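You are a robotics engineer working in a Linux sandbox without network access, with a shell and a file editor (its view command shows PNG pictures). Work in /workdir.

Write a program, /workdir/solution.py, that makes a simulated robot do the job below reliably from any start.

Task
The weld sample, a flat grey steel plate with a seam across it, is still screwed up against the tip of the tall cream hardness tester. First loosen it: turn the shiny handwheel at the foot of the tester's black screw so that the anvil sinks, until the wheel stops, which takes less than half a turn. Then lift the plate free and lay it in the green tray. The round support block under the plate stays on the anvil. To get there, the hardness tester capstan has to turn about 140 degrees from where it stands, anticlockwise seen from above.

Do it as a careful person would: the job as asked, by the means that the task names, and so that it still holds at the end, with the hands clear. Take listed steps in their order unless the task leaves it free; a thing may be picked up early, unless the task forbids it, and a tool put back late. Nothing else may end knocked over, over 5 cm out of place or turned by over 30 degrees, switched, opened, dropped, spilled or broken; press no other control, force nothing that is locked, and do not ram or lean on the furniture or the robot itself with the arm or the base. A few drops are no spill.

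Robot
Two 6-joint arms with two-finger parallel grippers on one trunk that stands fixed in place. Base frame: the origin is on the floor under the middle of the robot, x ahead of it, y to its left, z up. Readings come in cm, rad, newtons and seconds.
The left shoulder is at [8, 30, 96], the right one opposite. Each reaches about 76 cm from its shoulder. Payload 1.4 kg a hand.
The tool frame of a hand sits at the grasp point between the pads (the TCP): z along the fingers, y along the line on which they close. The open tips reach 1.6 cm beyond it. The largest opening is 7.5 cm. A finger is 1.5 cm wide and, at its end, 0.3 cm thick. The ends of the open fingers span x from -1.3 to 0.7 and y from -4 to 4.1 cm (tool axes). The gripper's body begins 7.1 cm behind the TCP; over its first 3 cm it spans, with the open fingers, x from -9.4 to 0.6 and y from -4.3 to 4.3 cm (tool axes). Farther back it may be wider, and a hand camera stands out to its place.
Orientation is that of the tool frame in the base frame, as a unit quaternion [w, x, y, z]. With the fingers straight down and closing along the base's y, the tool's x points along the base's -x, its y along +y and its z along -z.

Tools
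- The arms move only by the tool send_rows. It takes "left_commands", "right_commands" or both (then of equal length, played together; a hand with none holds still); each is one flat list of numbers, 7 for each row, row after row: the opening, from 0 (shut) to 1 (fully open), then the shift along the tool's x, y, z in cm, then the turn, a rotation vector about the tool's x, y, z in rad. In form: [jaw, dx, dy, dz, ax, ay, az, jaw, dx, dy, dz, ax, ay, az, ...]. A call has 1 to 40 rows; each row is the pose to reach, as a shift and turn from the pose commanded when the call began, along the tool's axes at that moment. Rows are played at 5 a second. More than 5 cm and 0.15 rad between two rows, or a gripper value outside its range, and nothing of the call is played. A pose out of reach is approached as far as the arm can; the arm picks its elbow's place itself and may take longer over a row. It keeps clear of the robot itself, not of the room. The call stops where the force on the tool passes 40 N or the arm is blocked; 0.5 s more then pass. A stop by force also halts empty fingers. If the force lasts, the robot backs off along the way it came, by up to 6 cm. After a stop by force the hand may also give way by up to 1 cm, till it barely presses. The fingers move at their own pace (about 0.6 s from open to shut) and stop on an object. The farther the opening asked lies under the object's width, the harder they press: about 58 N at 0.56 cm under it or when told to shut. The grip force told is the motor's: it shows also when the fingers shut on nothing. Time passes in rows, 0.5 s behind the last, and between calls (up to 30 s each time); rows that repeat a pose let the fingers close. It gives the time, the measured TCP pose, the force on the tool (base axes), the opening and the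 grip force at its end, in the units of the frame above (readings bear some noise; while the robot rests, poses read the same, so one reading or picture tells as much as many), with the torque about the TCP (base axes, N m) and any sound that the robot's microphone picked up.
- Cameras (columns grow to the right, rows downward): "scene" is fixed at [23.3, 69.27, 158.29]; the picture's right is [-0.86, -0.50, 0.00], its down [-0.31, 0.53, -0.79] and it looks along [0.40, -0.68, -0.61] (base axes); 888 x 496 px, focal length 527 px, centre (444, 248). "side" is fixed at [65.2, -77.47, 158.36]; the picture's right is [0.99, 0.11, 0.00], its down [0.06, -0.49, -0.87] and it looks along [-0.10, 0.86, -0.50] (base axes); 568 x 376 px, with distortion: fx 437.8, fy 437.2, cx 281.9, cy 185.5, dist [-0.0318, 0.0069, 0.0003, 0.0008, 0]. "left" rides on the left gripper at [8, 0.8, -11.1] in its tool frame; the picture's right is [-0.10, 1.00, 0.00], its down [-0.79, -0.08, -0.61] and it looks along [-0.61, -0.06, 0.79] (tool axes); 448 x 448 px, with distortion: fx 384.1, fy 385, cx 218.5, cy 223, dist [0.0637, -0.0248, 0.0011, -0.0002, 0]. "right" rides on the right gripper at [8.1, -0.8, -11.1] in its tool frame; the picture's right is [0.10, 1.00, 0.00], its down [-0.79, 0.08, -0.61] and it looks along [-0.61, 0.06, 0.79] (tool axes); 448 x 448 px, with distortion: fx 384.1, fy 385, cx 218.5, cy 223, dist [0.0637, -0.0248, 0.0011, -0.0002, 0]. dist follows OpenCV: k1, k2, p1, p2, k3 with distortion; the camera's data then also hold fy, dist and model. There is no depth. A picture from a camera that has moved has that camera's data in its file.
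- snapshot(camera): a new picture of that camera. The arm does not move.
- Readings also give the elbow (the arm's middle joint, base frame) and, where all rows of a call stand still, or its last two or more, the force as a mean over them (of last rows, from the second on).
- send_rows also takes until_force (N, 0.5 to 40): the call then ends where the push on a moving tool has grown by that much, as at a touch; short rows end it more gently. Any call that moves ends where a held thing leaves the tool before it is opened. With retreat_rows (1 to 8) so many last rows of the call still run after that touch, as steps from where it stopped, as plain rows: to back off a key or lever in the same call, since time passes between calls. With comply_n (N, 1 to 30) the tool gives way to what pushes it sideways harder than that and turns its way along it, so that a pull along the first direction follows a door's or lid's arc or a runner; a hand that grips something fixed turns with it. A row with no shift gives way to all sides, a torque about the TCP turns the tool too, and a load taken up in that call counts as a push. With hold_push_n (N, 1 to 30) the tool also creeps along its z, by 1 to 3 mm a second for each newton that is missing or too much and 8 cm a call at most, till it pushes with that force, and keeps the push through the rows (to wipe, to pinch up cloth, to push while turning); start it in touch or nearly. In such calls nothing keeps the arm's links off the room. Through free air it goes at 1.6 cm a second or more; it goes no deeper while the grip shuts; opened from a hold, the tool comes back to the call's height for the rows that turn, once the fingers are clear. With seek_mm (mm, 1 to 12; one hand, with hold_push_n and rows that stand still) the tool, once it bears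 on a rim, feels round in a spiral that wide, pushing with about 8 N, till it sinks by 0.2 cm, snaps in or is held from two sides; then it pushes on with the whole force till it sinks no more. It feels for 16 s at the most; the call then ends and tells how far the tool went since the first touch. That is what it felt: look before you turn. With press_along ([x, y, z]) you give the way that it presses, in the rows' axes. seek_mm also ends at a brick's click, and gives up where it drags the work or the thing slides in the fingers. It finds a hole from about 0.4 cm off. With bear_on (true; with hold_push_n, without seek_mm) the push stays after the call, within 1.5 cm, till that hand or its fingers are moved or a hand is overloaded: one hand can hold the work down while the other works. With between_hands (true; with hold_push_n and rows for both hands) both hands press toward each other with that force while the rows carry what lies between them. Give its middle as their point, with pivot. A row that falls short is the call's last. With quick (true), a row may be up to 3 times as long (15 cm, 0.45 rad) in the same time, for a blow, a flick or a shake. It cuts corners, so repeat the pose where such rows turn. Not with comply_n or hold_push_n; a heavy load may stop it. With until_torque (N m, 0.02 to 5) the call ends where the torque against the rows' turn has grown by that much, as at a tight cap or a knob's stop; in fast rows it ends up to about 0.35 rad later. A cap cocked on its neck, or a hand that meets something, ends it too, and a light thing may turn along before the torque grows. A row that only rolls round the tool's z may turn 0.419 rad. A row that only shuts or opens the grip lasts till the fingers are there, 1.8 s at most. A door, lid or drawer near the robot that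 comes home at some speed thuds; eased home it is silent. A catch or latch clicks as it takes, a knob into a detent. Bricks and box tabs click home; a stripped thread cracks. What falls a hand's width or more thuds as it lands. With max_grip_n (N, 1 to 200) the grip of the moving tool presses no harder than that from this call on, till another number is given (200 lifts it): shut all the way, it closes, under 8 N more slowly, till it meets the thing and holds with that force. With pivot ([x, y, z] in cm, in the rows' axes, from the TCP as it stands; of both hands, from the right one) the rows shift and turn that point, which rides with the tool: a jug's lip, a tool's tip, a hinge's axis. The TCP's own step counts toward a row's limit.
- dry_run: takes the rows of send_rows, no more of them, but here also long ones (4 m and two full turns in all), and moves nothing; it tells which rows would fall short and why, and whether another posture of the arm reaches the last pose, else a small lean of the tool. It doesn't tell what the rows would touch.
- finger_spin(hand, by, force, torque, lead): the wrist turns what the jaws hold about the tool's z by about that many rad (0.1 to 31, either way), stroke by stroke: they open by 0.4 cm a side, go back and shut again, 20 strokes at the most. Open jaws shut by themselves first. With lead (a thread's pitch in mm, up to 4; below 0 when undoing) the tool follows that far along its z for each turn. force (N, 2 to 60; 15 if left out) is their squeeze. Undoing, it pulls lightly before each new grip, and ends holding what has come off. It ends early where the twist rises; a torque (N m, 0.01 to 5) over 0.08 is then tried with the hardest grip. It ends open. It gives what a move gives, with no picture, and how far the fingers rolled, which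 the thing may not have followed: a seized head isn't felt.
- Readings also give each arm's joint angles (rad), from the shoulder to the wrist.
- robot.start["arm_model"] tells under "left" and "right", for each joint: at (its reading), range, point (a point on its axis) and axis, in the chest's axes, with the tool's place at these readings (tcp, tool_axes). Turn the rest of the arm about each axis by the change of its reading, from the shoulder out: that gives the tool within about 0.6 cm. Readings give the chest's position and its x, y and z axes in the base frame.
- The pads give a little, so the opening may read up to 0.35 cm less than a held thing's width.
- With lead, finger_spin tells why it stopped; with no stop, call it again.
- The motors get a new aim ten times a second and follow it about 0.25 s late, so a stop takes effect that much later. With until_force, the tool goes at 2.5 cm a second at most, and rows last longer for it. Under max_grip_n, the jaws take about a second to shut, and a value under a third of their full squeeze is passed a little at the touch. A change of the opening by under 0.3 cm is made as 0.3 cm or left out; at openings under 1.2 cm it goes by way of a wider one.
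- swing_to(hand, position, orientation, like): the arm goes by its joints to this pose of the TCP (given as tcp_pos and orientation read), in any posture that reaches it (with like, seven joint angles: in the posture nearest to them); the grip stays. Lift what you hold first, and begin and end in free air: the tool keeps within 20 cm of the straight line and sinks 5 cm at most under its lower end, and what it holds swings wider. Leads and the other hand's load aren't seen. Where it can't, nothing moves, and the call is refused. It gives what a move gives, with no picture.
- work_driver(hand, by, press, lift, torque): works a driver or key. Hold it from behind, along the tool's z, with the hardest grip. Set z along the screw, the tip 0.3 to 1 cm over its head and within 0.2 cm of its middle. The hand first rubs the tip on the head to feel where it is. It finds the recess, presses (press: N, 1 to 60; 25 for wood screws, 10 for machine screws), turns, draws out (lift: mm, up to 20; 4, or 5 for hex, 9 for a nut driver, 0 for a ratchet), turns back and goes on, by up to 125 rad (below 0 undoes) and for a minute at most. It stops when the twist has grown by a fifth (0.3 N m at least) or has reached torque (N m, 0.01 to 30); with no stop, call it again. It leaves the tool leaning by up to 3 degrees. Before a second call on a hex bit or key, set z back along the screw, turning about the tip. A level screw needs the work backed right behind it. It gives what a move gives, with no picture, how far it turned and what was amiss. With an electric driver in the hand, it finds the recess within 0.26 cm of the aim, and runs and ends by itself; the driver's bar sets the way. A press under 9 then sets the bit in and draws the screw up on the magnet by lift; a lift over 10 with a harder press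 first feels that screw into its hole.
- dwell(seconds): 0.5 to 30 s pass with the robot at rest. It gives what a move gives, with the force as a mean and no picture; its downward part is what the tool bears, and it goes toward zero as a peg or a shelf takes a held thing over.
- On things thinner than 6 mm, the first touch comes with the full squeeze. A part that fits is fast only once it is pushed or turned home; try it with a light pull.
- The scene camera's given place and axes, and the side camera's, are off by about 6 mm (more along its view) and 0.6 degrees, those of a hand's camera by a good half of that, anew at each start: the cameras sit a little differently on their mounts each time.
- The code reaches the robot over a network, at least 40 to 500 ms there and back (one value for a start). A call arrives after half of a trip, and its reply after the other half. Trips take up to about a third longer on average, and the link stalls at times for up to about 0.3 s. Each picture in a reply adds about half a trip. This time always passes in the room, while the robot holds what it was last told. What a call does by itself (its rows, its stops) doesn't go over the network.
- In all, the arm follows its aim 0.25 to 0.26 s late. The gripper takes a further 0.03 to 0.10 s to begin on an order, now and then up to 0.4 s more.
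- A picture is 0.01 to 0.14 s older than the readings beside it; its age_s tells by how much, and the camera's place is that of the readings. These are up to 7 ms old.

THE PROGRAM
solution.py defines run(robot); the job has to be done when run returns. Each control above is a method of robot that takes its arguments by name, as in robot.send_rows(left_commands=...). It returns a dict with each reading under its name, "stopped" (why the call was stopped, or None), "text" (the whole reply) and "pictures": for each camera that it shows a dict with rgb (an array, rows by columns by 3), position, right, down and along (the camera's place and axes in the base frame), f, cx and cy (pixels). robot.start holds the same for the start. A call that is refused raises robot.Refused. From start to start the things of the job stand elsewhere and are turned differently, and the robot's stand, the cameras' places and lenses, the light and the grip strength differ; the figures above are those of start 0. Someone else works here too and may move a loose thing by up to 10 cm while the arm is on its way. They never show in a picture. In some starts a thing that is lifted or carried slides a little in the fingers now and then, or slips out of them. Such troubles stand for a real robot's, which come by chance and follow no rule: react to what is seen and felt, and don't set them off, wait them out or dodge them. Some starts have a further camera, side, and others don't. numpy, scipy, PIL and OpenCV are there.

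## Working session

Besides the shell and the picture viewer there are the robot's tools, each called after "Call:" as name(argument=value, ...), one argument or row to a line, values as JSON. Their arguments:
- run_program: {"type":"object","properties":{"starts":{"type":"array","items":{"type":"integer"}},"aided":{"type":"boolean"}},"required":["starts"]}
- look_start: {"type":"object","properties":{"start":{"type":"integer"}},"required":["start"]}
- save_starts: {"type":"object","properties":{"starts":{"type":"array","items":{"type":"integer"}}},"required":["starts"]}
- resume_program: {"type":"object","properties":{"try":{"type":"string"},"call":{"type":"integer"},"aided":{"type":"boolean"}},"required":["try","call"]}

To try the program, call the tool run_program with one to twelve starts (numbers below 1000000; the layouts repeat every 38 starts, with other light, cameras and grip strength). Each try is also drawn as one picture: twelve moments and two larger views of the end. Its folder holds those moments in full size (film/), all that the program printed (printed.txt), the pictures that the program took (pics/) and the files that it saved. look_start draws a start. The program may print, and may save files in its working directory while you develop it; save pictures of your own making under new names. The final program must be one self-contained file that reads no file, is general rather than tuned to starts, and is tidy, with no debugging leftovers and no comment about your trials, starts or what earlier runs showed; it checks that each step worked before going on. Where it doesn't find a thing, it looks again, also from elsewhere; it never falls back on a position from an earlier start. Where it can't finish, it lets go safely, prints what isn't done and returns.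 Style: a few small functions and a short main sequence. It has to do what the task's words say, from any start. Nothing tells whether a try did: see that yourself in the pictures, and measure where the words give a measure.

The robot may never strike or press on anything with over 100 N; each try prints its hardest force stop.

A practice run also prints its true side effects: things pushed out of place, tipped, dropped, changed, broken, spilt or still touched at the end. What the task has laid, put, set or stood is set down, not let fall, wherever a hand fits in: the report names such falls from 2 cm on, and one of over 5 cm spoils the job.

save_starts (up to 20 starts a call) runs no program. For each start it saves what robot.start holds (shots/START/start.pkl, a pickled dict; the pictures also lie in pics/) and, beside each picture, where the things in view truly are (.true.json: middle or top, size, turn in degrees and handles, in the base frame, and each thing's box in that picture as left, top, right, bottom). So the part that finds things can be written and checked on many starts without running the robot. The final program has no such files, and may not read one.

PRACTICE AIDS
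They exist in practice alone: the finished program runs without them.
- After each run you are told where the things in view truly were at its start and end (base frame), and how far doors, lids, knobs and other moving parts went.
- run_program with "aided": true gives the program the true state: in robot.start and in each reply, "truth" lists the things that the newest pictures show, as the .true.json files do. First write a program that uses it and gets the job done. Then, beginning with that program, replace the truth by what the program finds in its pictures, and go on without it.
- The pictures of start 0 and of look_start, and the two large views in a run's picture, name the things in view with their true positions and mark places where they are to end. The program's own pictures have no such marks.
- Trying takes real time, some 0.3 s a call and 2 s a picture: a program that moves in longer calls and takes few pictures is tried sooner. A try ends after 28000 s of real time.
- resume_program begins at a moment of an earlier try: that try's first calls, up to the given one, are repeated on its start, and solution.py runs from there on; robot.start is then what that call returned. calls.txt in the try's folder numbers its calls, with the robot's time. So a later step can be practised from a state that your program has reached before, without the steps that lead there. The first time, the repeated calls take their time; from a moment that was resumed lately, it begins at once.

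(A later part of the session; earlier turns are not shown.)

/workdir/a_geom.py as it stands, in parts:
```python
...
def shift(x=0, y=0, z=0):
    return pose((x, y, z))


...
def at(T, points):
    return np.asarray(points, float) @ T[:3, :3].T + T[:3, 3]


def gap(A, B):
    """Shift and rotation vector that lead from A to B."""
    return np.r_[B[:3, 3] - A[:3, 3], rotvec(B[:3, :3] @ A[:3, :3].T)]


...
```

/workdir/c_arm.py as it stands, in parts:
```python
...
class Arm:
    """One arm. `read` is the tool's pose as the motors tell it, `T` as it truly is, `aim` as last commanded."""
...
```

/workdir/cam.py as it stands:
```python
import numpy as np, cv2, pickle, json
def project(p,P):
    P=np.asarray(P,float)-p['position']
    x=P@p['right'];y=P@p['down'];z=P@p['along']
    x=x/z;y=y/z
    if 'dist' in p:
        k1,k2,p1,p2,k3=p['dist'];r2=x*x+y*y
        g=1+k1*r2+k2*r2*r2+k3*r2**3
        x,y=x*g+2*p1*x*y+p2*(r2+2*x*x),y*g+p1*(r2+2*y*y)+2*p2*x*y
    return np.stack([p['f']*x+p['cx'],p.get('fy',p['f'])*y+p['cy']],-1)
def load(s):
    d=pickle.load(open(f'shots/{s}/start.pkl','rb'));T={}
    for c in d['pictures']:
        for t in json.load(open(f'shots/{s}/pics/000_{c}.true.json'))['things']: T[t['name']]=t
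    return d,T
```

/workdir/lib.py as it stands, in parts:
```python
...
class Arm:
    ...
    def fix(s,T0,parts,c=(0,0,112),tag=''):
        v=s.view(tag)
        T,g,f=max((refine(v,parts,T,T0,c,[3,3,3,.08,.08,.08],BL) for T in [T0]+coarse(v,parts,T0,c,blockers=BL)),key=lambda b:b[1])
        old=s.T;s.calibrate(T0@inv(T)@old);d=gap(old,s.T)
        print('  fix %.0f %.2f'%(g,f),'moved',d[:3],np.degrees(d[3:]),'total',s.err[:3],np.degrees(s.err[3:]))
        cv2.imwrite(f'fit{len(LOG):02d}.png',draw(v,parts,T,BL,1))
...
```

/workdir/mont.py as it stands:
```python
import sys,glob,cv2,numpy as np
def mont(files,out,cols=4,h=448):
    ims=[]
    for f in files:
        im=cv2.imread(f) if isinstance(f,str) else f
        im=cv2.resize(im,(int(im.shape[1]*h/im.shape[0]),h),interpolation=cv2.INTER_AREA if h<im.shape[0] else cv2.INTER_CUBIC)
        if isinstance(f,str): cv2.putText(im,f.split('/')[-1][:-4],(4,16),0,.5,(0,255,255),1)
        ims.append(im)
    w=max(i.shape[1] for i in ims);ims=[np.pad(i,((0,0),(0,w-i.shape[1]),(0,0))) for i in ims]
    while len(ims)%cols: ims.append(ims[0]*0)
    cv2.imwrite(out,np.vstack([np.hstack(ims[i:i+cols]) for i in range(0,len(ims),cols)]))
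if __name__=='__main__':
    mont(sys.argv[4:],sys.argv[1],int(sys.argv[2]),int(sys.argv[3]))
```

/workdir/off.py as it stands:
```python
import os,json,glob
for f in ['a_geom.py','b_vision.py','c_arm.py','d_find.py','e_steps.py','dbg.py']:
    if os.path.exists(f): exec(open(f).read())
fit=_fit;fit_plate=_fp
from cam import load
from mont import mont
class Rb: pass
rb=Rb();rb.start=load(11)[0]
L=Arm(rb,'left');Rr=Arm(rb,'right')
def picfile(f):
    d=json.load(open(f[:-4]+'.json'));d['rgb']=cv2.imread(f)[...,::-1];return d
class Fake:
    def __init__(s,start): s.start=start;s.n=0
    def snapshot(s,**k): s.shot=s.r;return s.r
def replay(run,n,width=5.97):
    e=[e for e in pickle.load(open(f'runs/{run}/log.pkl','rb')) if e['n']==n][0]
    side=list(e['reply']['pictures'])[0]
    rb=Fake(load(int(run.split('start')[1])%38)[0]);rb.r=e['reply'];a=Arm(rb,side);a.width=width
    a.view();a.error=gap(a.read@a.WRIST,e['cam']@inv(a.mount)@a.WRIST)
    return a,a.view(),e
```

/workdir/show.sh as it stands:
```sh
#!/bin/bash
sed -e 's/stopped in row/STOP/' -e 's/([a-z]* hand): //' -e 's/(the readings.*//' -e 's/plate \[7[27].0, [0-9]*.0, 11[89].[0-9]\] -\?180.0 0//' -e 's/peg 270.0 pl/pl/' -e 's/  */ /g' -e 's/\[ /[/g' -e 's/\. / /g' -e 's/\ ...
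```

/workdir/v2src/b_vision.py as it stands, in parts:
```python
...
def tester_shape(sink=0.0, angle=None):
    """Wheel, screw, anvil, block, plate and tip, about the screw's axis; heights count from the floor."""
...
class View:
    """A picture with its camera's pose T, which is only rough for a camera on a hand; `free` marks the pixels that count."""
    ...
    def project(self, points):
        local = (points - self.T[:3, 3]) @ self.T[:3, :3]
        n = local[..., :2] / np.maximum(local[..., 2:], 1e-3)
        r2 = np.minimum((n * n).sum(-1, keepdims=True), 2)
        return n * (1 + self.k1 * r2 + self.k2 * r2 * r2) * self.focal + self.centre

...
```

Call:
run_program(
  starts=[174,212,250,61,62,51,47,52],
  aided=true,
)

```text
start 174: the program ran to its end; ended at 158 s after 74 calls; force stops 2, the hardest at 49 N; side effects: hardness anvil is still touched; hardness capstan is still touched; picture: runs/043_start174/film.png
truly, at the start (base frame, cm): hardness tester capstan middle [73.7, -38.2, 100.2], turned to 140.4 degrees (shut 0.0, open 1260.0); weld sample middle [72.1, -36.8, 119.2], turned 135.0 degrees; tested tray inside top [33.5, -54.0, 86.4], turned 134.0 degrees; hardness test block middle [45.6, -53.0, 87.5], turned -135.0 degrees; tested tray middle [33.5, -54.0, 89.0], turned 134.0 degrees; hardness test block middle [51.5, -59.0, 87.5], turned -135.0 degrees; spring plunger middle [26.1, -60.5, 87.8], turned -135.0 degrees; blue plunger pin middle [26.1, -60.5, 90.4], slid to -0.0 (shut 0.0, open 1.8); spring plunger middle [21.1, -65.4, 87.8], turned -135.0 degrees; red plunger pin middle [21.1, -65.4, 90.4], slid to -0.0 (shut 0.0, open 1.8); hardness tester anvil middle [73.7, -38.3, 108.3], slid to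 0.39 (shut 0.0, open 3.5)
truly, at the end (base frame, cm): hardness tester capstan middle [73.6, -38.3, 100.2], turned to 37.0 degrees (shut 0.0, open 1260.0); weld sample middle [73.1, -38.3, 118.9], turned 137.0 degrees; tested tray inside top [33.5, -54.0, 86.4], turned 134.0 degrees; hardness tester anvil middle [73.7, -38.3, 108.0], slid to 0.1 (shut 0.0, open 3.5); hardness test block middle [73.7, -38.3, 116.6], turned 135.0 degrees; hardness tester indenter middle [73.7, -38.3, 122.4], slid to -0.0 (shut 0.0, open 0.6); hardness tester power button middle [70.4, -28.0, 134.7], slid to -0.0 (shut 0.0, open 0.3); hardness tester start button middle [64.4, -34.0, 135.2], slid to -0.0 (shut 0.0, open 0.3); hardness test block middle [51.5, -59.0, 87.5], turned -135.0 degrees; hardness test block middle [45.6, -53.0, 87.5], turned -135.0 degrees
truly, parts that move: hardness tester capstan turns from 0 (shut) to 1260 (open) degrees: 140.4 at the start, 37 to 140.4 on the way, 37 at the end; blue plunger pin slides from 0 (shut) to 18 (open) mm: -0 at the start, -0 to -0 on the way, -0 at the end; red plunger pin slides from 0 (shut) to 18 (open) mm: -0 at the start, -0 to -0 on the way, -0 at the end; hardness tester anvil slides from 0 (shut) to 35 (open) mm: 3.9 at the start, 1 to 3.9 on the way, 1 at the end; yellow plunger pin slides from 0 (shut) to 18 (open) mm: -0 at the start, -0 to -0 on the way, -0 at the end; spring tester power button slides from 0 (shut) to 3 (open) mm: -0 at the start, -0 to -0 on the way, -0 at the end; spring tester zero button slides from 0 (shut) to 3 (open) mm: -0 at the start, -0 to -0 on the way, -0 at the end; hardness tester indenter slides from 0 (shut) to 6 (open) mm: -0 at the start, -0 to -0 on the way, -0 at the end

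start 212: the program ran to its end; ended at 292 s after 159 calls; force stops 0; side effects: none; picture: runs/043_start212/film.png
truly, at the start (base frame, cm): hardness tester capstan middle [73.7, -38.2, 100.2], turned to 140.4 degrees (shut 0.0, open 1260.0); weld sample middle [72.1, -36.8, 119.2], turned 135.0 degrees; tested tray inside top [33.5, -54.0, 86.4], turned 134.0 degrees; hardness test block middle [45.6, -53.0, 87.5], turned -135.0 degrees; tested tray middle [33.5, -54.0, 89.0], turned 134.0 degrees; hardness test block middle [51.5, -59.0, 87.5], turned -135.0 degrees; spring plunger middle [26.1, -60.5, 87.8], turned -135.0 degrees; blue plunger pin middle [26.1, -60.5, 90.4], slid to -0.0 (shut 0.0, open 1.8); spring plunger middle [21.1, -65.4, 87.8], turned -135.0 degrees; red plunger pin middle [21.1, -65.4, 90.4], slid to -0.0 (shut 0.0, open 1.8); hardness tester anvil middle [73.7, -38.3, 108.3], slid to 0.39 (shut 0.0, open 3.5)
truly, at the end (base frame, cm): hardness tester capstan middle [73.6, -38.4, 100.2], turned to -0.0 degrees (shut 0.0, open 1260.0); weld sample middle [32.9, -53.9, 87.2], turned 134.0 degrees; tested tray inside top [33.5, -54.1, 86.4], turned 134.0 degrees; tested tray middle [33.5, -54.1, 89.0], turned 134.0 degrees; hardness test block middle [45.6, -53.0, 87.5], turned -135.0 degrees; blue plunger pin middle [26.1, -60.5, 90.4], slid to -0.0 (shut 0.0, open 1.8); spring plunger middle [26.1, -60.5, 87.8], turned -135.0 degrees; hardness test block middle [51.5, -59.0, 87.5], turned -135.0 degrees; red plunger pin middle [21.1, -65.4, 90.4], slid to -0.0 (shut 0.0, open 1.8); spring plunger middle [21.1, -65.4, 87.8], turned -135.0 degrees; yellow plunger pin middle [16.2, -70.4, 90.4], slid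 to -0.0 (shut 0.0, open 1.8); spring tester power button middle [42.8, -75.1, 107.5], slid to -0.0 (shut 0.0, open 0.3); hardness tester anvil middle [73.7, -38.3, 107.9], slid to -0.0 (shut 0.0, open 3.5); spring plunger middle [16.2, -70.4, 87.8], turned -135.0 degrees; hardness test block middle [73.7, -38.3, 116.5], turned 135.0 degrees; spring tester zero button middle [39.9, -78.1, 107.8], slid to -0.0 (shut 0.0, open 0.3)
truly, parts that move: hardness tester capstan turns from 0 (shut) to 1260 (open) degrees: 140.4 at the start, -0 to 140.4 on the way, -0 at the end; blue plunger pin slides from 0 (shut) to 18 (open) mm: -0 at the start, -0 to -0 on the way, -0 at the end; red plunger pin slides from 0 (shut) to 18 (open) mm: -0 at the start, -0 to -0 on the way, -0 at the end; hardness tester anvil slides from 0 (shut) to 35 (open) mm: 3.9 at the start, -0 to 3.9 on the way, -0 at the end; yellow plunger pin slides from 0 (shut) to 18 (open) mm: -0 at the start, -0 to -0 on the way, -0 at the end; spring tester power button slides from 0 (shut) to 3 (open) mm: -0 at the start, -0 to -0 on the way, -0 at the end; spring tester zero button slides from 0 (shut) to 3 (open) mm: -0 at the start, -0 to -0 on the way, -0 at the end; hardness tester start button slides from 0 (shut) to 3 (open) mm: -0 at the start, -0 to -0 on the way, -0 at the end

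start 250: the program ran to its end; ended at 190 s after 93 calls; force stops 0; side effects: none; picture: runs/043_start250/film.png
truly, at the start (base frame, cm): hardness tester capstan middle [73.7, -38.2, 100.2], turned to 140.4 degrees (shut 0.0, open 1260.0); weld sample middle [72.1, -36.8, 119.2], turned 135.0 degrees; tested tray inside top [33.5, -54.0, 86.4], turned 134.0 degrees; hardness test block middle [45.6, -53.0, 87.5], turned -135.0 degrees; tested tray middle [33.5, -54.0, 89.0], turned 134.0 degrees; hardness test block middle [51.5, -59.0, 87.5], turned -135.0 degrees; spring plunger middle [26.1, -60.5, 87.8], turned -135.0 degrees; blue plunger pin middle [26.1, -60.5, 90.4], slid to -0.0 (shut 0.0, open 1.8); spring plunger middle [21.1, -65.4, 87.8], turned -135.0 degrees; red plunger pin middle [21.1, -65.4, 90.4], slid to -0.0 (shut 0.0, open 1.8); hardness tester anvil middle [73.7, -38.3, 108.3], slid to 0.39 (shut 0.0, open 3.5)
truly, at the end (base frame, cm): hardness tester capstan middle [73.6, -38.4, 100.2], turned to -0.0 degrees (shut 0.0, open 1260.0); weld sample middle [33.0, -55.1, 87.2], turned 133.0 degrees; tested tray inside top [32.9, -54.3, 86.4], turned 137.0 degrees; tested tray middle [32.9, -54.3, 89.0], turned 137.0 degrees; hardness test block middle [45.6, -53.0, 87.5], turned -135.0 degrees; blue plunger pin middle [26.1, -60.5, 90.4], slid to -0.0 (shut 0.0, open 1.8); spring plunger middle [26.1, -60.5, 87.8], turned -135.0 degrees; hardness test block middle [51.5, -59.0, 87.5], turned -135.0 degrees; red plunger pin middle [21.1, -65.4, 90.4], slid to -0.0 (shut 0.0, open 1.8); spring plunger middle [21.1, -65.4, 87.8], turned -135.0 degrees; spring tester power button middle [42.8, -75.1, 107.5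], slid to -0.0 (shut 0.0, open 0.3); yellow plunger pin middle [16.2, -70.4, 90.4], slid to -0.0 (shut 0.0, open 1.8); hardness tester anvil middle [73.7, -38.3, 107.9], slid to -0.0 (shut 0.0, open 3.5); spring plunger middle [16.2, -70.4, 87.8], turned -135.0 degrees; hardness test block middle [73.7, -38.3, 116.5], turned 135.0 degrees; spring tester zero button middle [39.9, -78.1, 107.8], slid to -0.0 (shut 0.0, open 0.3)
truly, parts that move: hardness tester capstan turns from 0 (shut) to 1260 (open) degrees: 140.4 at the start, -0 to 140.4 on the way, -0 at the end; blue plunger pin slides from 0 (shut) to 18 (open) mm: -0 at the start, -0 to -0 on the way, -0 at the end; red plunger pin slides from 0 (shut) to 18 (open) mm: -0 at the start, -0 to -0 on the way, -0 at the end; hardness tester anvil slides from 0 (shut) to 35 (open) mm: 3.9 at the start, -0 to 3.9 on the way, -0 at the end; yellow plunger pin slides from 0 (shut) to 18 (open) mm: -0 at the start, -0 to -0 on the way, -0 at the end; spring tester power button slides from 0 (shut) to 3 (open) mm: -0 at the start, -0 to -0 on the way, -0 at the end; spring tester zero button slides from 0 (shut) to 3 (open) mm: -0 at the start, -0 to -0 on the way, -0 at the end; hardness tester start button slides from 0 (shut) to 3 (open) mm: -0 at the start, -0 to -0 on the way, -0 at the end

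start 61: the program ran to its end; ended at 278 s after 147 calls; force stops 0; side effects: none; picture: runs/043_start61/film.png
truly, at the start (base frame, cm): hardness tester capstan middle [74.1, 5.1, 100.2], turned to 140.4 degrees (shut 0.0, open 1260.0); weld sample middle [72.0, 5.0, 119.2], turned -180.0 degrees; tested tray inside top [56.9, -18.5, 86.4], turned 179.0 degrees; spring plunger middle [56.2, -28.3, 87.8], turned -90.0 degrees; blue plunger pin middle [56.2, -28.3, 90.4], slid to -0.0 (shut 0.0, open 1.8); spring plunger middle [56.2, -35.3, 87.8], turned -90.0 degrees; red plunger pin middle [56.2, -35.3, 90.4], slid to -0.0 (shut 0.0, open 1.8); spring plunger middle [56.2, -42.3, 87.8], turned -90.0 degrees; yellow plunger pin middle [56.2, -42.3, 90.4], slid to -0.0 (shut 0.0, open 1.8); tested tray middle [56.9, -18.5, 89.0], turned 179.0 degrees; hardness test block middle [64.7, -9.3, 87.5], turned -90.0 degrees; hardness test block middle [73.2, -9.3, 87.5], turned -90.0 degrees; spring tester power button middle [78.4, -42.8, 107.5], slid to -0.0 (shut 0.0, open 0.3); rubber test block middle [56.2, -72.0, 87.2], turned -90.0 degrees
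truly, at the end (base frame, cm): hardness tester capstan middle [74.2, 4.9, 100.2], turned to -0.0 degrees (shut 0.0, open 1260.0); weld sample middle [57.6, -19.1, 87.2], turned 177.0 degrees; tested tray inside top [56.8, -18.8, 86.4], turned -180.0 degrees; red plunger pin middle [56.2, -35.3, 90.4], slid to -0.0 (shut 0.0, open 1.8); yellow plunger pin middle [56.2, -42.3, 90.4], slid to -0.0 (shut 0.0, open 1.8); blue plunger pin middle [56.2, -28.3, 90.4], slid to -0.0 (shut 0.0, open 1.8); spring plunger middle [56.2, -35.3, 87.8], turned -90.0 degrees; spring plunger middle [56.2, -42.3, 87.8], turned -90.0 degrees; spring plunger middle [56.2, -28.3, 87.8], turned -90.0 degrees; tested tray middle [56.8, -18.8, 89.0], turned -180.0 degrees; hardness test block middle [64.7, -9.3, 87.5], turned -90.0 degrees; rubber test block middle [56.2, -72.0, 87.2], turned -90.0 degrees
truly, parts that move: hardness tester capstan turns from 0 (shut) to 1260 (open) degrees: 140.4 at the start, -0 to 140.4 on the way, -0 at the end; blue plunger pin slides from 0 (shut) to 18 (open) mm: -0 at the start, -0 to -0 on the way, -0 at the end; red plunger pin slides from 0 (shut) to 18 (open) mm: -0 at the start, -0 to -0 on the way, -0 at the end; yellow plunger pin slides from 0 (shut) to 18 (open) mm: -0 at the start, -0 to -0 on the way, -0 at the end; spring tester power button slides from 0 (shut) to 3 (open) mm: -0 at the start, -0 to -0 on the way, -0 at the end; hardness tester anvil slides from 0 (shut) to 35 (open) mm: 3.9 at the start, -0 to 3.9 on the way, -0 at the end; hardness tester power button slides from 0 (shut) to 3 (open) mm: -0 at the start, -0 to -0 on the way, -0 at the end; hardness tester start button slides from 0 (shut) to 3 (open) mm: -0 at the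 start, -0 to -0 on the way, -0 at the end

start 62: the program ran to its end; ended at 184 s after 96 calls; force stops 0; side effects: none; picture: runs/043_start62/film.png
truly, at the start (base frame, cm): hardness tester capstan middle [74.1, 5.1, 100.2], turned to 140.4 degrees (shut 0.0, open 1260.0); weld sample middle [72.0, 5.0, 119.2], turned -180.0 degrees; tested tray inside top [60.0, -16.0, 86.4], turned -18.0 degrees; tested tray middle [60.0, -16.0, 89.0], turned -18.0 degrees; spring plunger middle [69.3, -34.0, 87.8], turned -90.0 degrees; blue plunger pin middle [69.3, -34.0, 90.4], slid to -0.0 (shut 0.0, open 1.8); spring plunger middle [69.3, -41.0, 87.8], turned -90.0 degrees; red plunger pin middle [69.3, -41.0, 90.4], slid to -0.0 (shut 0.0, open 1.8); spring plunger middle [69.3, -48.0, 87.8], turned -90.0 degrees; yellow plunger pin middle [69.3, -48.0, 90.4], slid to -0.0 (shut 0.0, open 1.8); hardness test block middle [77.8, -15.0, 87.5], turned -90.0 degrees; spring tester power button middle [78.4, -42.8, 107.5], slid to -0.0 (shut 0.0, open 0.3)
truly, at the end (base frame, cm): hardness tester capstan middle [74.2, 4.9, 100.2], turned to -0.0 degrees (shut 0.0, open 1260.0); weld sample middle [60.6, -16.4, 87.2], turned 162.0 degrees; tested tray inside top [60.0, -16.1, 86.4], turned -18.0 degrees; tested tray middle [60.0, -16.1, 89.0], turned -18.0 degrees; blue plunger pin middle [69.3, -34.0, 90.4], slid to -0.0 (shut 0.0, open 1.8); red plunger pin middle [69.3, -41.0, 90.4], slid to -0.0 (shut 0.0, open 1.8); spring plunger middle [69.3, -34.0, 87.8], turned -90.0 degrees; spring plunger middle [69.3, -41.0, 87.8], turned -90.0 degrees; yellow plunger pin middle [69.3, -48.0, 90.4], slid to -0.0 (shut 0.0, open 1.8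); spring plunger middle [69.3, -48.0, 87.8], turned -90.0 degrees
truly, parts that move: hardness tester capstan turns from 0 (shut) to 1260 (open) degrees: 140.4 at the start, -0 to 140.4 on the way, -0 at the end; blue plunger pin slides from 0 (shut) to 18 (open) mm: -0 at the start, -0 to -0 on the way, -0 at the end; red plunger pin slides from 0 (shut) to 18 (open) mm: -0 at the start, -0 to -0 on the way, -0 at the end; yellow plunger pin slides from 0 (shut) to 18 (open) mm: -0 at the start, -0 to -0 on the way, -0 at the end; spring tester power button slides from 0 (shut) to 3 (open) mm: -0 at the start, -0 to -0 on the way, -0 at the end; hardness tester anvil slides from 0 (shut) to 35 (open) mm: 3.9 at the start, -0 to 3.9 on the way, -0 at the end; hardness tester power button slides from 0 (shut) to 3 (open) mm: -0 at the start, -0 to -0 on the way, -0 at the end; hardness tester start button slides from 0 (shut) to 3 (open) mm: -0 at the start, -0 to -0 on the way, -0 at the end

start 51: the program ran to its end; ended at 170 s after 102 calls; force stops 0; side effects: none; picture: runs/043_start51/film.png
truly, at the start (base frame, cm): hardness tester capstan middle [79.1, 25.1, 100.2], turned to 140.4 degrees (shut 0.0, open 1260.0); weld sample middle [77.0, 25.0, 119.2], turned -180.0 degrees; tested tray inside top [61.9, -20.6, 86.4], turned 179.0 degrees; spring plunger middle [61.2, -30.4, 87.8], turned -90.0 degrees; blue plunger pin middle [61.2, -30.4, 90.4], slid to -0.0 (shut 0.0, open 1.8); spring plunger middle [61.2, -37.4, 87.8], turned -90.0 degrees; red plunger pin middle [61.2, -37.4, 90.4], slid to -0.0 (shut 0.0, open 1.8); tested tray middle [61.9, -20.6, 89.0], turned 179.0 degrees; spring plunger middle [61.2,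 -44.4, 87.8], turned -90.0 degrees; yellow plunger pin middle [61.2, -44.4, 90.4], slid to -0.0 (shut 0.0, open 1.8); rubber test block middle [61.2, -52.0, 87.2], turned -90.0 degrees; hardness test block middle [69.7, -11.4, 87.5], turned -90.0 degrees; hardness test block middle [78.2, -11.4, 87.5], turned -90.0 degrees; rubber test block middle [61.2, -67.0, 87.2], turned -90.0 degrees; hardness tester anvil middle [79.2, 25.0, 108.3], slid to 0.39 (shut 0.0, open 3.5)
truly, at the end (base frame, cm): hardness tester capstan middle [79.2, 24.9, 100.2], turned to -0.0 degrees (shut 0.0, open 1260.0); weld sample middle [61.4, -21.1, 87.2], turned 175.0 degrees; tested tray inside top [61.9, -20.6, 86.4], turned 179.0 degrees; red plunger pin middle [61.2, -37.4, 90.4], slid to -0.0 (shut 0.0, open 1.8); blue plunger pin middle [61.2, -30.4, 90.4], slid to -0.0 (shut 0.0, open 1.8); yellow plunger pin middle [61.2, -44.4, 90.4], slid to -0.0 (shut 0.0, open 1.8); spring plunger middle [61.2, -37.4, 87.8], turned -90.0 degrees; spring plunger middle [61.2, -30.4, 87.8], turned -90.0 degrees; spring plunger middle [61.2, -44.4, 87.8], turned -90.0 degrees; rubber test block middle [61.2, -52.0, 87.2], turned -90.0 degrees; tested tray middle [61.9, -20.6, 89.0], turned 179.0 degrees; rubber test block middle [61.2, -59.5, 87.2], turned -90.0 degrees; rubber test block middle [61.2, -67.0, 87.2], turned -90.0 degrees
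truly, parts that move: hardness tester capstan turns from 0 (shut) to 1260 (open) degrees: 140.4 at the start, -0 to 140.4 on the way, -0 at the end; blue plunger pin slides from 0 (shut) to 18 (open) mm: -0 at the start, -0 to -0 on the way, -0 at the end; red plunger pin slides from 0 (shut) to 18 (open) mm: -0 at the start, -0 to -0 on the way, -0 at the end; yellow plunger pin slides from 0 (shut) to 18 (open) mm: -0 at the start, -0 to -0 on the way, -0 at the end; hardness tester anvil slides from 0 (shut) to 35 (open) mm: 3.9 at the start, -0 to 3.9 on the way, -0 at the end; hardness tester indenter slides from 0 (shut) to 6 (open) mm: -0 at the start, -0 to -0 on the way, -0 at the end; hardness tester power button slides from 0 (shut) to 3 (open) mm: -0 at the start, -0 to -0 on the way, -0 at the end; hardness tester start button slides from 0 (shut) to 3 (open) mm: -0 at the start, -0 to -0 on the way, -0 at the end

start 47: the program ran to its end; ended at 146 s after 87 calls; force stops 0; side effects: none; picture: runs/043_start47/film.png
truly, at the start (base frame, cm): hardness tester capstan middle [79.1, 20.1, 100.2], turned to 140.4 degrees (shut 0.0, open 1260.0); weld sample middle [77.0, 20.0, 119.2], turned -180.0 degrees; tested tray inside top [61.9, -26.9, 86.4], turned 179.0 degrees; tested tray middle [61.9, -26.9, 89.0], turned 179.0 degrees; spring plunger middle [61.2, -36.7, 87.8], turned -90.0 degrees; blue plunger pin middle [61.2, -36.7, 90.4], slid to -0.0 (shut 0.0, open 1.8); spring plunger middle [61.2, -43.7, 87.8], turned -90.0 degrees; red plunger pin middle [61.2, -43.7, 90.4], slid to -0.0 (shut 0.0, open 1.8); spring plunger middle [61.2, -50.7, 87.8], turned -90.0 degrees; yellow plunger pin middle [61.2, -50.7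, 90.4], slid to -0.0 (shut 0.0, open 1.8); hardness test block middle [69.7, -17.7, 87.5], turned -90.0 degrees; rubber test block middle [61.2, -57.0, 87.2], turned -90.0 degrees; hardness test block middle [78.2, -17.7, 87.5], turned -90.0 degrees; rubber test block middle [61.2, -64.5, 87.2], turned -90.0 degrees
truly, at the end (base frame, cm): hardness tester capstan middle [79.2, 19.9, 100.2], turned to -0.0 degrees (shut 0.0, open 1260.0); weld sample middle [62.3, -26.7, 87.2], turned 177.0 degrees; tested tray inside top [61.9, -26.9, 86.4], turned 179.0 degrees; blue plunger pin middle [61.2, -36.7, 90.4], slid to -0.0 (shut 0.0, open 1.8); red plunger pin middle [61.2, -43.7, 90.4], slid to -0.0 (shut 0.0, open 1.8); spring plunger middle [61.2, -36.7, 87.8], turned -90.0 degrees; spring plunger middle [61.2, -43.7, 87.8], turned -90.0 degrees; tested tray middle [61.9, -26.9, 89.0], turned 179.0 degrees; yellow plunger pin middle [61.2, -50.7, 90.4], slid to -0.0 (shut 0.0, open 1.8); spring plunger middle [61.2, -50.7, 87.8], turned -90.0 degrees; rubber test block middle [61.2, -57.0, 87.2], turned -90.0 degrees; rubber test block middle [61.2, -64.5, 87.2], turned -90.0 degrees; hardness test block middle [69.7, -17.7, 87.5], turned -90.0 degrees
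truly, parts that move: hardness tester capstan turns from 0 (shut) to 1260 (open) degrees: 140.4 at the start, -0 to 140.4 on the way, -0 at the end; blue plunger pin slides from 0 (shut) to 18 (open) mm: -0 at the start, -0 to -0 on the way, -0 at the end; red plunger pin slides from 0 (shut) to 18 (open) mm: -0 at the start, -0 to -0 on the way, -0 at the end; yellow plunger pin slides from 0 (shut) to 18 (open) mm: -0 at the start, -0 to -0 on the way, -0 at the end; hardness tester anvil slides from 0 (shut) to 35 (open) mm: 3.9 at the start, -0 to 3.9 on the way, -0 at the end; hardness tester indenter slides from 0 (shut) to 6 (open) mm: -0 at the start, -0 to -0 on the way, -0 at the end; hardness tester power button slides from 0 (shut) to 3 (open) mm: -0 at the start, -0 to -0 on the way, -0 at the end; hardness tester start button slides from 0 (shut) to 3 (open) mm: -0 at the start, -0 to -0 on the way, -0 at the end

start 52: the program ran to its end; ended at 128 s after 94 calls; force stops 0; side effects: none; picture: runs/043_start52/film.png
truly, at the start (base frame, cm): hardness tester capstan middle [79.1, 20.1, 100.2], turned to 140.4 degrees (shut 0.0, open 1260.0); weld sample middle [77.0, 20.0, 119.2], turned -180.0 degrees; tested tray inside top [61.9, -20.2, 86.4], turned 179.0 degrees; spring plunger middle [61.2, -30.0, 87.8], turned -90.0 degrees; blue plunger pin middle [61.2, -30.0, 90.4], slid to -0.0 (shut 0.0, open 1.8); spring plunger middle [61.2, -37.0, 87.8], turned -90.0 degrees; red plunger pin middle [61.2, -37.0, 90.4], slid to -0.0 (shut 0.0, open 1.8); tested tray middle [61.9, -20.2, 89.0], turned 179.0 degrees; spring plunger middle [61.2, -44.0, 87.8], turned -90.0 degrees; hardness test block middle [69.7,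 -11.0, 87.5], turned -90.0 degrees; hardness test block middle [78.2, -11.0, 87.5], turned -90.0 degrees
truly, at the end (base frame, cm): hardness tester capstan middle [79.2, 19.9, 100.2], turned to -0.0 degrees (shut 0.0, open 1260.0); weld sample middle [83.0, 23.6, 118.5], turned -128.0 degrees; tested tray inside top [61.9, -20.2, 86.4], turned 179.0 degrees; red plunger pin middle [61.2, -37.0, 90.4], slid to -0.0 (shut 0.0, open 1.8); blue plunger pin middle [61.2, -30.0, 90.4], slid to -0.0 (shut 0.0, open 1.8); yellow plunger pin middle [61.2, -44.0, 90.4], slid to -0.0 (shut 0.0, open 1.8); spring plunger middle [61.2, -37.0, 87.8], turned -90.0 degrees; spring plunger middle [61.2, -30.0, 87.8], turned -90.0 degrees; spring plunger middle [61.2, -44.0, 87.8], turned -90.0 degrees; tested tray middle [61.9, -20.2, 89.0], turned 179.0 degrees; rubber test block middle [61.2, -57.0, 87.2], turned -90.0 degrees; rubber test block middle [61.2, -64.5, 87.2], turned -90.0 degrees
truly, parts that move: hardness tester capstan turns from 0 (shut) to 1260 (open) degrees: 140.4 at the start, -0 to 140.4 on the way, -0 at the end; blue plunger pin slides from 0 (shut) to 18 (open) mm: -0 at the start, -0 to -0 on the way, -0 at the end; red plunger pin slides from 0 (shut) to 18 (open) mm: -0 at the start, -0 to -0 on the way, -0 at the end; hardness tester anvil slides from 0 (shut) to 35 (open) mm: 3.9 at the start, -0 to 3.9 on the way, -0 at the end; hardness tester power button slides from 0 (shut) to 3 (open) mm: -0 at the start, -0 to -0 on the way, -0 at the end; hardness tester indenter slides from 0 (shut) to 6 (open) mm: -0 at the start, -0 to -0 on the way, 0 at the end; hardness tester start button slides from 0 (shut) to 3 (open) mm: -0 at the start,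 -0 to -0 on the way, -0 at the end; yellow plunger pin slides from 0 (shut) to 18 (open) mm: -0 at the start, -0 to -0 on the way, -0 at the end
```

```bash
cd /workdir; ./show.sh 043_start174 150 | grep -v "grip 7.5" | cut -c1-150 | head -70
```

```text
FOUND tester [76.1 -37.3] -43 truth peg 129.6 plate [72.1, -36.8, 119.2] 135.0 0 tray [33.5, -54.0] 134.0
edge [-45 29] 0.62
#3 r7 [33.5 -36.2 102.7] [-13 84 -13] e [-0.1 -0.2 0.2] lag 0.4 F [-4 3 -4] w 7.51 sl 1.25 
#4 l7 [33.7 36.3 102.7] [19 84 19] e [-0.1 0.2 0.2] lag 0.5 F [1 0 -2] w 7.51 sl 1.25 
#5 r9 [52.6 -32.6 112.9] [-11 37 0] e [0 0.1 -0.1] lag 0.5 F [-6 -0 -3] w 7.51 sl 1.02 
#6 fit 0.48 [-1.4 -1.3 -1.6] [-0.9 3 1.7]
 view 137 1.02
#7 r5 [57.3 -22 111.1] [-39 32 0] e [-0.2 0.1 0.1] lag 0.4 F [-9 -4 -7] w 7.51 sl 0.53 
#8 fit 0.57 [-1.4 0.1 0.3] [-1.6 -1.2 -1.9]
 view 129 1.09
PEG 130 true 129.6
#9 r5 [67.7 -28.3 106.1] [-23 15 -0] e [-0 -0.2 -0 ] lag 1.1 F [-4 1 1] w 7.51 sl 1.17 
#10 fit 0.46 [2.9 -1.9 -0.3] [1.5 0.7 -1.2]
#11 grip 4 4.01 0.1 
#12 r7 [73.1 -30.5 104.6] [-23 15 0] e [0 -0.2 0.1] lag 0.5 F [-17 -1 -4] w 4.01 sl 0.52 
#13 r3 [73.9 -31.2 100.9] [-29 19 -2] e [-2.7 0.6 -2.6] lag 3.1 F [-8 8 -1] w 4.05 sl 0.16 
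#14 r3 [75 -31.2 105.6] [-24 12 1] e [-1.6 0.7 2.1] lag 2.1 F [-12 7 -1] w 4.01 sl 0.27 
#15 r2 [73.8 -31.5 104.1] [-27 16 -1] e [-2.8 0.3 0.6] lag 0.0 F [-9 2 -1] w 4.01 sl 0.28 STOP 2 (right): the force on the tool passed its limit at 41
#16 r2 [73.5 -31.5 103 ] [-30 17 -1] e [-3.1 0.3 -0.5] lag 0.0 F [4 2 2] w 4.01 sl 0.19 STOP 2 (right): the force on the tool passed its limit at 49 N
#17 grip 0 1.33 5.3 
#18 r32 [73 -31.5 102.6] [-7 18 2] e [1.3 9 -0.9] lag 0.6 F [4 10 2] w 1.36 sl 0.67 
 truth peg 149.3 plate [72.1, -36.8, 119.1] 135.0 0
#20 grip 4 3.88 0.1 
#21 r10 [64.2 -36 105.8] [-21 15 2] e [-0.1 -5.8 0.1] lag 6.1 F [5 1 0] w 3.98 sl 1.24 
#23 r7 [51.6 -36.5 113 ] [-27 34 -4] e [-0.9 -3.8 0 ] lag 3.7 F [-1 -0 -4] w 7.48 sl 1.01 
#24 fit 0.58 [-2.9 2.1 -0.2] [-0.4 -0.5 0.1]
 view 191 0.18
#25 r9 [59.3 -27.2 109.9] [-53 29 -3] e [1.8 -5 -1.1] lag 5.6 F [-0 -2 -1] w 7.48 sl 0.05 
#26 fit 0.48 [-0.2 -0.4 -0.3] [-1.3 0.7 -0.2]
 view 215 1.05
PEG 215 true 214.1
#27 r9 [59.8 -27 109.8] [-53 29 -1] e [-4.4 0 2.1] lag 5.5 F [2 0 -0] w 7.48 sl 0.05 
#28 fit 0.61 [0.1 0.2 0.9] [0.3 -0.8 0.9]
#29 grip 1.5 1.5 0.0 
#30 r12 [63.3 -29.7 104.2] [-54 29 0] e [-3.9 1.9 0.6] lag 4.9 F [-1 1 -0] w 1.5 sl 0.52 
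#31 r10 [60.4 -28.4 102.8] [-62 28 -16] e [-6.9 3.2 -0.7] lag 4.7 F [-10 -5 -4] w 1.5 sl 0.29 
#32 r8 [61.5 -27.9 102.9] [-59 30 -12] e [-5.8 3.7 -0.6] lag 7.6 F [6 2 -0] w 1.5 sl 0.08 
#33 r12 [62.1 -28.1 106.3] [-56 29 -4] e [-5.2 3.4 2.7] lag 16.2 F [-5 0 -0] w 1.5 sl 0.06 
#34 fit 0.50 [0.1 -0.6 0.8] [1.3 -0.7 -1.5]
#35 r17 [62.1 -40.9 118.3] [-53 15 54] e [-6 -8.1 14.8] lag 18.5 F [-9 -1 -6] w 1.5 sl 0.84 
#36 r21 [62.6 -36.2 118.3] [-54 19 34] e [-5.5 -3.4 14.8] lag 22.4 F [5 0 1] w 1.5 sl 0.04 
#37 r17 [62.2 -33.5 117.3] [-52 21 32] e [-5.9 -0.7 13.8] lag 26.1 F [-0 -0 1] w 1.5 sl 0.04 
#38 r17 [62.5 -31 115.9] [-49 23 29] e [-5.7 1.8 12.4] lag 31.8 F [-3 -1 -1] w 1.5 sl 0.07 
#40 r6 [51.3 -44 104.1] [-41 5 116] e [-19 -4.9 0.7] lag 19.1 F [-3 -1 1] w 1.5 sl 2.26 
#41 r7 [53.7 -46 104.8] [-43 2 115] e [-18.4 -4.6 1.4] lag 18.9 F [-3 0 4] w 1.5 sl 2.15 
#42 r31 [53.9 -45.8 105 ] [-43 1 118] e [7.4 -6.7 -3.2] lag 10.8 F [-2 -1 -2] w 1.5 sl 2.15 
#44 r26 [60.2 -39.4 110.4] [-10 34 2] e [7.6 -6.7 -2.6] lag 10.4 F [2 -1 2] w 7.45 sl 0.84 
#45 fit 0.51 [-0.2 0.9 -1.5] [-0.2 1.7 -0 ]
 view 206 0.20
#46 r9 [65.2 -28.7 108 ] [-37 28 4] e [7.7 -6.5 -2 ] lag 10.5 F [-12 -5 -5] w 7.45 sl 0.47 
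#47 fit 0.51 [-0.1 -0.4 0.2] [-0.7 -0.9 -0.1]
 view 215 1.18
PEG 215 true 214.1
#48 r11 [69.3 -31.8 105.3] [-39 28 1] e [5.1 -4.8 -2.4] lag 8.2 F [-3 -0 -2] w 7.45 sl 0.13 
#49 fit 0.51 [-0.1 -0.3 -2 ] [-0.3 2.6 -0.2]
#50 grip 1.5 1.5 0.1 
#51 r12 [70.7 -31.9 108.2] [-32 27 13] e [3.4 -0.4 4.7] lag 5.9 F [-1 0 -1] w 1.5 sl 0.07 
#52 r13 [64.4 -28.9 104.9] [-41 34 -5] e [-2.9 2.7 1.4] lag 6.1 F [6 2 3] w 1.5 sl 0.41 
#53 r9 [62.2 -26.9 102.8] [-41 32 -12] e [-5.1 4.7 -0.8] lag 6.9 F [2 0 0] w 1.5 sl 0.78 
#54 r8 [61.3 -25.9 100.2] [-42 33 -29] e [-5.9 5.6 -3.4] lag 8.0 F [-2 -2 -0] w 1.5 sl 0.80 
#55 fit 0.71 [3.8 -2.4 2.9] [0.3 -2.7 2.8]
#56 r12 [71.2 -33.1 105.5] [-30 31 13] e [3.1 -0.3 2 ] lag 3.4 F [-1 0 -0] w 1.5 sl 0.05 
#57 r13 [64.4 -29.5 105 ] [-39 35 -4] e [-3.7 3.3 1.5] lag 5.2 F [8 2 4] w 1.5 sl 0.42 
#58 r9 [62.2 -27.3 102 ] [-40 35 -12] e [-5.9 5.5 -1.5] lag 5.6 F [2 0 -2] w 1.5 sl 0.73 
#59 r9 [61.5 -26 100.1] [-40 35 -27] e [-6.6 6.8 -3.4] lag 7.6 F [1 -1 1] w 1.5 sl 0.78 
#60 r34 [72.1 -33.7 105.2] [-24 31 18] e [1.8 5.4 1.8] lag 5.5 F [4 -1 -2] w 1.5 sl 0.05 
#61 r7 [73.6 -33.8 104.4] [-23 29 18] e [1.5 7.6 1 ] lag 7.5 F [-2 2 3] w 1.46 sl 0.06 
#62 r19 [74.2 -33.8 106.4] [-22 26 19] e [8.6 -3.4 -5.8] lag 11.5 F [-2 2 5] w 1.46 sl 0.06 
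#64 r11 [74.8 -33.3 107.5] [-20 23 21] e [22.2 -0.6 -5.5] lag 23.7 F [-5 2 4] w 7.48 sl 0.04 
#65 fit 0.32 [-0.9 -0.1 3.2] [-0.2 -6.6 0 ]
```

```bash
cd /workdir && ./show.sh 043_start52 170 | grep -v "^ view" | sed -n '/^PEG 2[67]/,$p'; ./show.sh 043_start52 170 | head -2
```

```text
PEG 270 true 270.0
FOUND tray [61.5 -20.7] 0 truth peg 270.0 tray [61.9, -20.2] 179.0
PLAN 3 right 55 [57 -2.4] 0
#34 l10 [62.8 19.5 118.8] [0 -12 0] e [0.2 -0.1 -0.1] lag 0.3 F [-5 3 -1] w 7.47 sl 1.36 
#35 fit 0.65 [0.1 0.7 0.3] [1.1 0.3 0.4]
 ~ 2 4#37 fit 0.75 [-0.2 0.3 -0 ] [-0 0.4 0.1]
 ~ 2 0 ~ -1 8 ~ 2 1 ~ -1 1 ~ 2 0 ~ -2 1 ~ -3 2 ~ -4 2 ~ -4 2#47 l3 [74 18.9 119.2] [-1 -12 0] e [-0.1 -0.6 0.3] lag 2.1 F [-16 2 -5] w 7.49 sl 0.46 
 ~ -6 3 ~ -4 3 ~ -4 2#51 grip 0 0.0 41.3 
 truth plate [83.0, 23.6, 118.5] -128.0 10 tray [61.9, -20.2] 179.0
#53 grip 7.5 7.45 0.0 
#54 l12 [62.6 19.6 118.8] [0 -12 -0] e [-0 0 -0.1] lag 0.5 F [6 -0 2] w 7.45 sl 1.35 
 ~ 1 1#56 fit 0.46 [-0.6 0 -0.4] [0.1 1.1 0.5]
 ~ 3 4 ~ 0 2#59 fit 0.38 [1.3 -0.5 0.6] [-0.5 -2.9 -0.1]
 ~ 2 2 ~ -2 4 ~ 2 1 ~ 1 1 ~ 1 1 ~ 0 -1 ~ 2 1 ~ -1 1 ~ 2 1 ~ 0 2#70 grip 0 0.0 41.6 
 truth plate [83.0, 23.6, 118.5] -128.0 10 tray [61.9, -20.2] 179.0
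#72 grip 7.5 7.5 0.0 
#73 l12 [62.6 19.7 119 ] [0 -12 -0] e [-0 0.1 0.1] lag 0.4 F [9 -0 1] w 7.5 sl 1.36 
 ~ 1 0#75 fit 0.48 [-0.4 -0.3 -0.1] [0.1 0.7 0.5]
 ~ 2 3#77 fit 0.43 [0.7 0.3 0.2] [-0.2 -1.4 -0.2]
 ~ 4 7 ~ 1 1 ~ 1 1 ~ 0 0 ~ 1 1 ~ 0 0 ~ 0 0 ~ 0 1 ~ 1 1 ~ -1 0#88 grip 0 0.0 37.1 
 truth plate [83.0, 23.6, 118.5] -128.0 10 tray [61.9, -20.2] 179.0
#90 grip 7.5 7.49 0.1 
#91 l12 [62.7 19.7 119 ] [0 -12 0] e [0 0.1 0.1] lag 0.5 F [6 -1 2] w 7.49 sl 1.35 
Not done: laying the plate in the tray (the plate could not be gripped)
#92 l17 [33.3 36.3 102.6] [21 85 21] e [-0.1 0.1 -0.2] lag 0.5 F [2 1 3] w 7.49 sl 1.25 
 truth plate [83.0, 23.6, 118.5] -128.0 10 tray [61.9, -20.2] 179.0
 
FOUND tester [78.6 19.6] -3 truth peg 129.6 tray [61.9, -20.2] 179.0
edge [0 26.8] 0.39
```

```bash
cd /workdir && ls runs/043_start52/film runs/043_start52/pics | tr '\n' ' '; sed -n '34,60p' runs/043_start52/calls.txt | cut -c1-140; python3 - <<'E'
import cv2,glob
from mont import mont
fs=['runs/043_start52/fit035.png','runs/043_start52/fit037.png','runs/043_start174/fit010.png']
mont([cv2.resize(cv2.imread(f),None,fx=1.4,fy=1.4,interpolation=cv2.INTER_CUBIC) for f in fs],'m.png',3,627)
E
```

```text
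runs/043_start52/film: 00_0s.png 01_1s.png 02_23s.png 03_34s.png 04_55s.png 05_66s.png 06_82s.png 07_87s.png 08_101s.png 09_112s.png 10_127s.png 11_128s.png  runs/043_start52/pics: 000_left.json 000_left.png 000_right.json 000_right.png 000_scene.json 000_scene.png 000_side.json 000_side.png 001_scene.json 001_scene.png 002_scene.json 002_scene.png 007_left.json 007_left.png 009_left.json 009_left.png 012_left.json 012_left.png 019_left.json 019_left.png 021_left.json 021_left.png 024_left.json 024_left.png 027_left.json 027_left.png 037_left.json 037_left.png 040_left.json 040_left.png 041_scene.json 041_scene.png 044_left.json 044_left.png 046_left.json 046_left.png 064_scene.json 064_scene.png 069_left.json 069_left.png 072_left.json 072_left.png 086_scene.json 086_scene.png 090_left.json 090_left.png 093_left.json 093_left.png 107_scene.json 107_scene.png 113_scene.json 113_scene.png 34 66.2 s send_rows
35 66.4 s snapshot
36 67.9 s send_rows
37 68.0 s snapshot
38 69.5 s send_rows
39 70.3 s send_rows
40 71.3 s send_rows
41 72.2 s send_rows
42 73.0 s send_rows
43 73.9 s send_rows
44 74.7 s send_rows
45 75.8 s send_rows
46 76.9 s send_rows
47 78.2 s send_rows
48 79.0 s send_rows
49 79.9 s send_rows
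50 80.8 s send_rows
51 82.0 s send_rows
52 82.1 s snapshot
53 83.4 s send_rows
54 86.5 s send_rows
55 87.4 s send_rows
56 87.5 s snapshot
57 89.0 s send_rows
58 89.8 s send_rows
59 89.9 s snapshot
60 91.2 s send_rows
```

View /workdir/m.png

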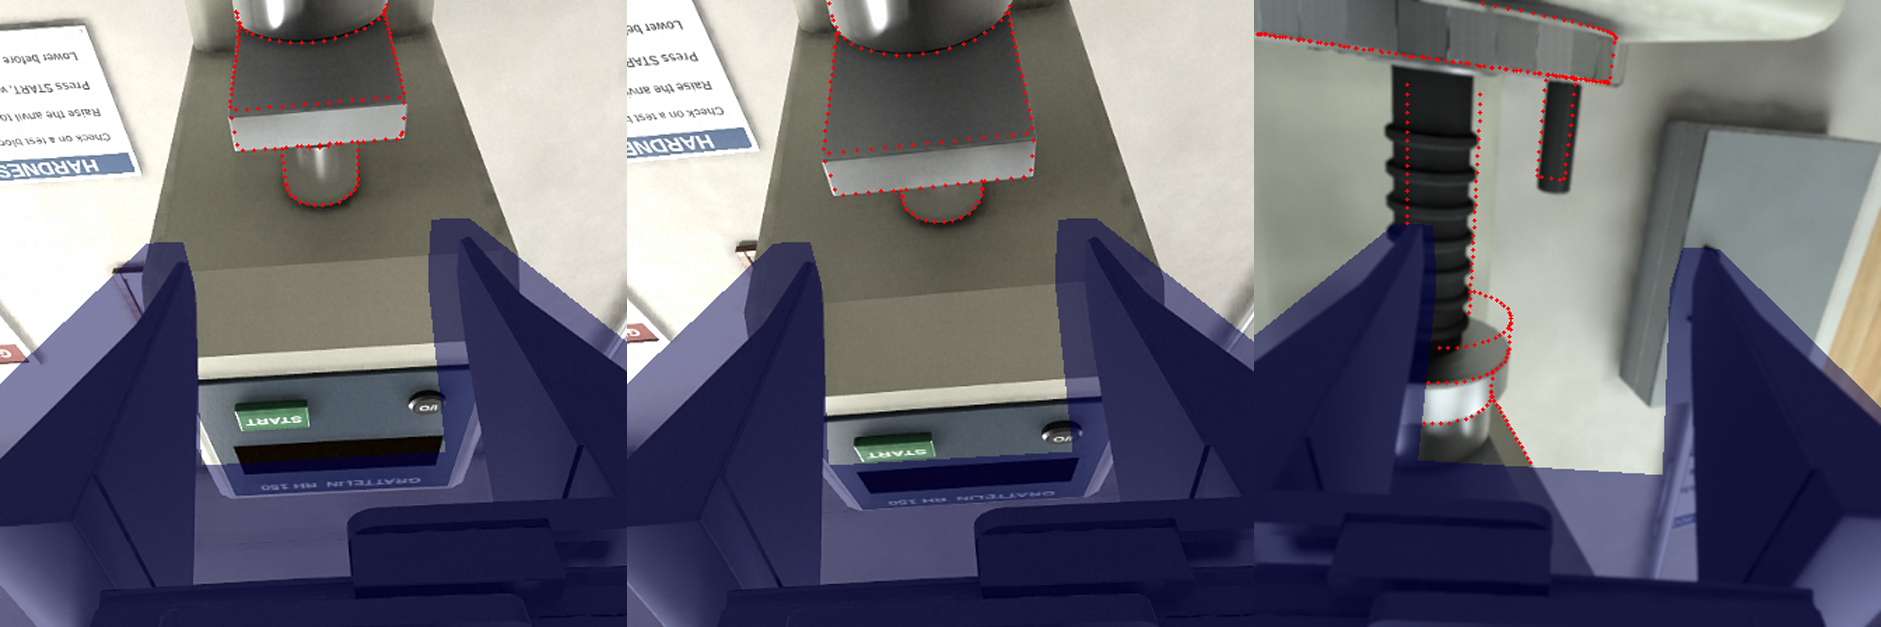

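```bash
cd /workdir && cat > t50.py <<'E'
exec(open('off.py').read())
np.set_printoptions(precision=2,suppress=True,linewidth=200)
a,v,e=replay('043_start174',10,7.5)
G=e['guesses'][0];sh=tester_shape(0,130)
_r=refine
def refine(*k):
    r=_r(*k);m=shift(*sh.middle);print('start',gap(G@m,k[2]@m)[:3],'->',gap(G@m,r[0]@m)[:3],np.degrees(gap(G,r[0])[3:]),'%.0f %.2f'%r[1:]);return r
fit(v,sh,[G])
# mean finger pictures, in a common ideal camera
acc={}
for side in ('left','right'):
    ims=[]
    for s in list(range(26))+[60,98,136,174]:
        d=load(s)[0];rb.start=d;A=Arm(rb,side);v=View(d['pictures'][side]);v.T=A.mount
        if s==0: print(side,A.mount)
        u=np.dstack(np.meshgrid(np.arange(448.),np.arange(448.)));n=(u-223.5)/384
        P=at(A.mount,np.dstack([n,np.ones((448,448))])*15)
        ims.append(cv2.remap(v.rgb,v.project(P).astype(np.float32),None,cv2.INTER_LINEAR))
    acc[side]=np.array(ims)
pickle.dump(acc,open('v/fing.pkl','wb'))
mont([cv2.convertScaleAbs(acc[k].mean(0)[...,::-1],alpha=1.6) for k in acc]+[cv2.convertScaleAbs(acc['left'][i][...,::-1],alpha=1.6) for i in (0,5,9,22)],'m.png',3,448)
E
python3 t50.py
```

```text
start [0. 0. 0.] -> [-0.48 -0.3  -0.09] [ 0.54 -0.11 -1.92] 121 0.52
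start [-0.18 -0.35 -0.1 ] -> [-0.1  -0.47 -0.1 ] [ 0.96 -0.45  0.03] 115 0.49
start [-0.25 -0.54 -0.2 ] -> [-0.06 -0.49 -0.08] [ 1.05 -0.33  0.15] 114 0.48
start [ 2.65 -1.65 -0.55] -> [ 2.88 -1.91 -0.27] [ 1.49  0.73 -1.34] 125 0.44
start [ 2.59 -1.7  -0.49] -> [ 2.87 -1.91 -0.27] [ 1.48  0.72 -1.42] 125 0.45
left [[ -0.1   -0.79  -0.61   8.  ]
 [  1.    -0.08  -0.06   0.8 ]
 [  0.    -0.61   0.79 -11.16]
 [  0.     0.     0.     1.  ]]
right [[  0.1   -0.79  -0.61   7.98]
 [  1.     0.08   0.06  -0.83]
 [  0.    -0.61   0.79 -11.05]
 [  0.     0.     0.     1.  ]]
```

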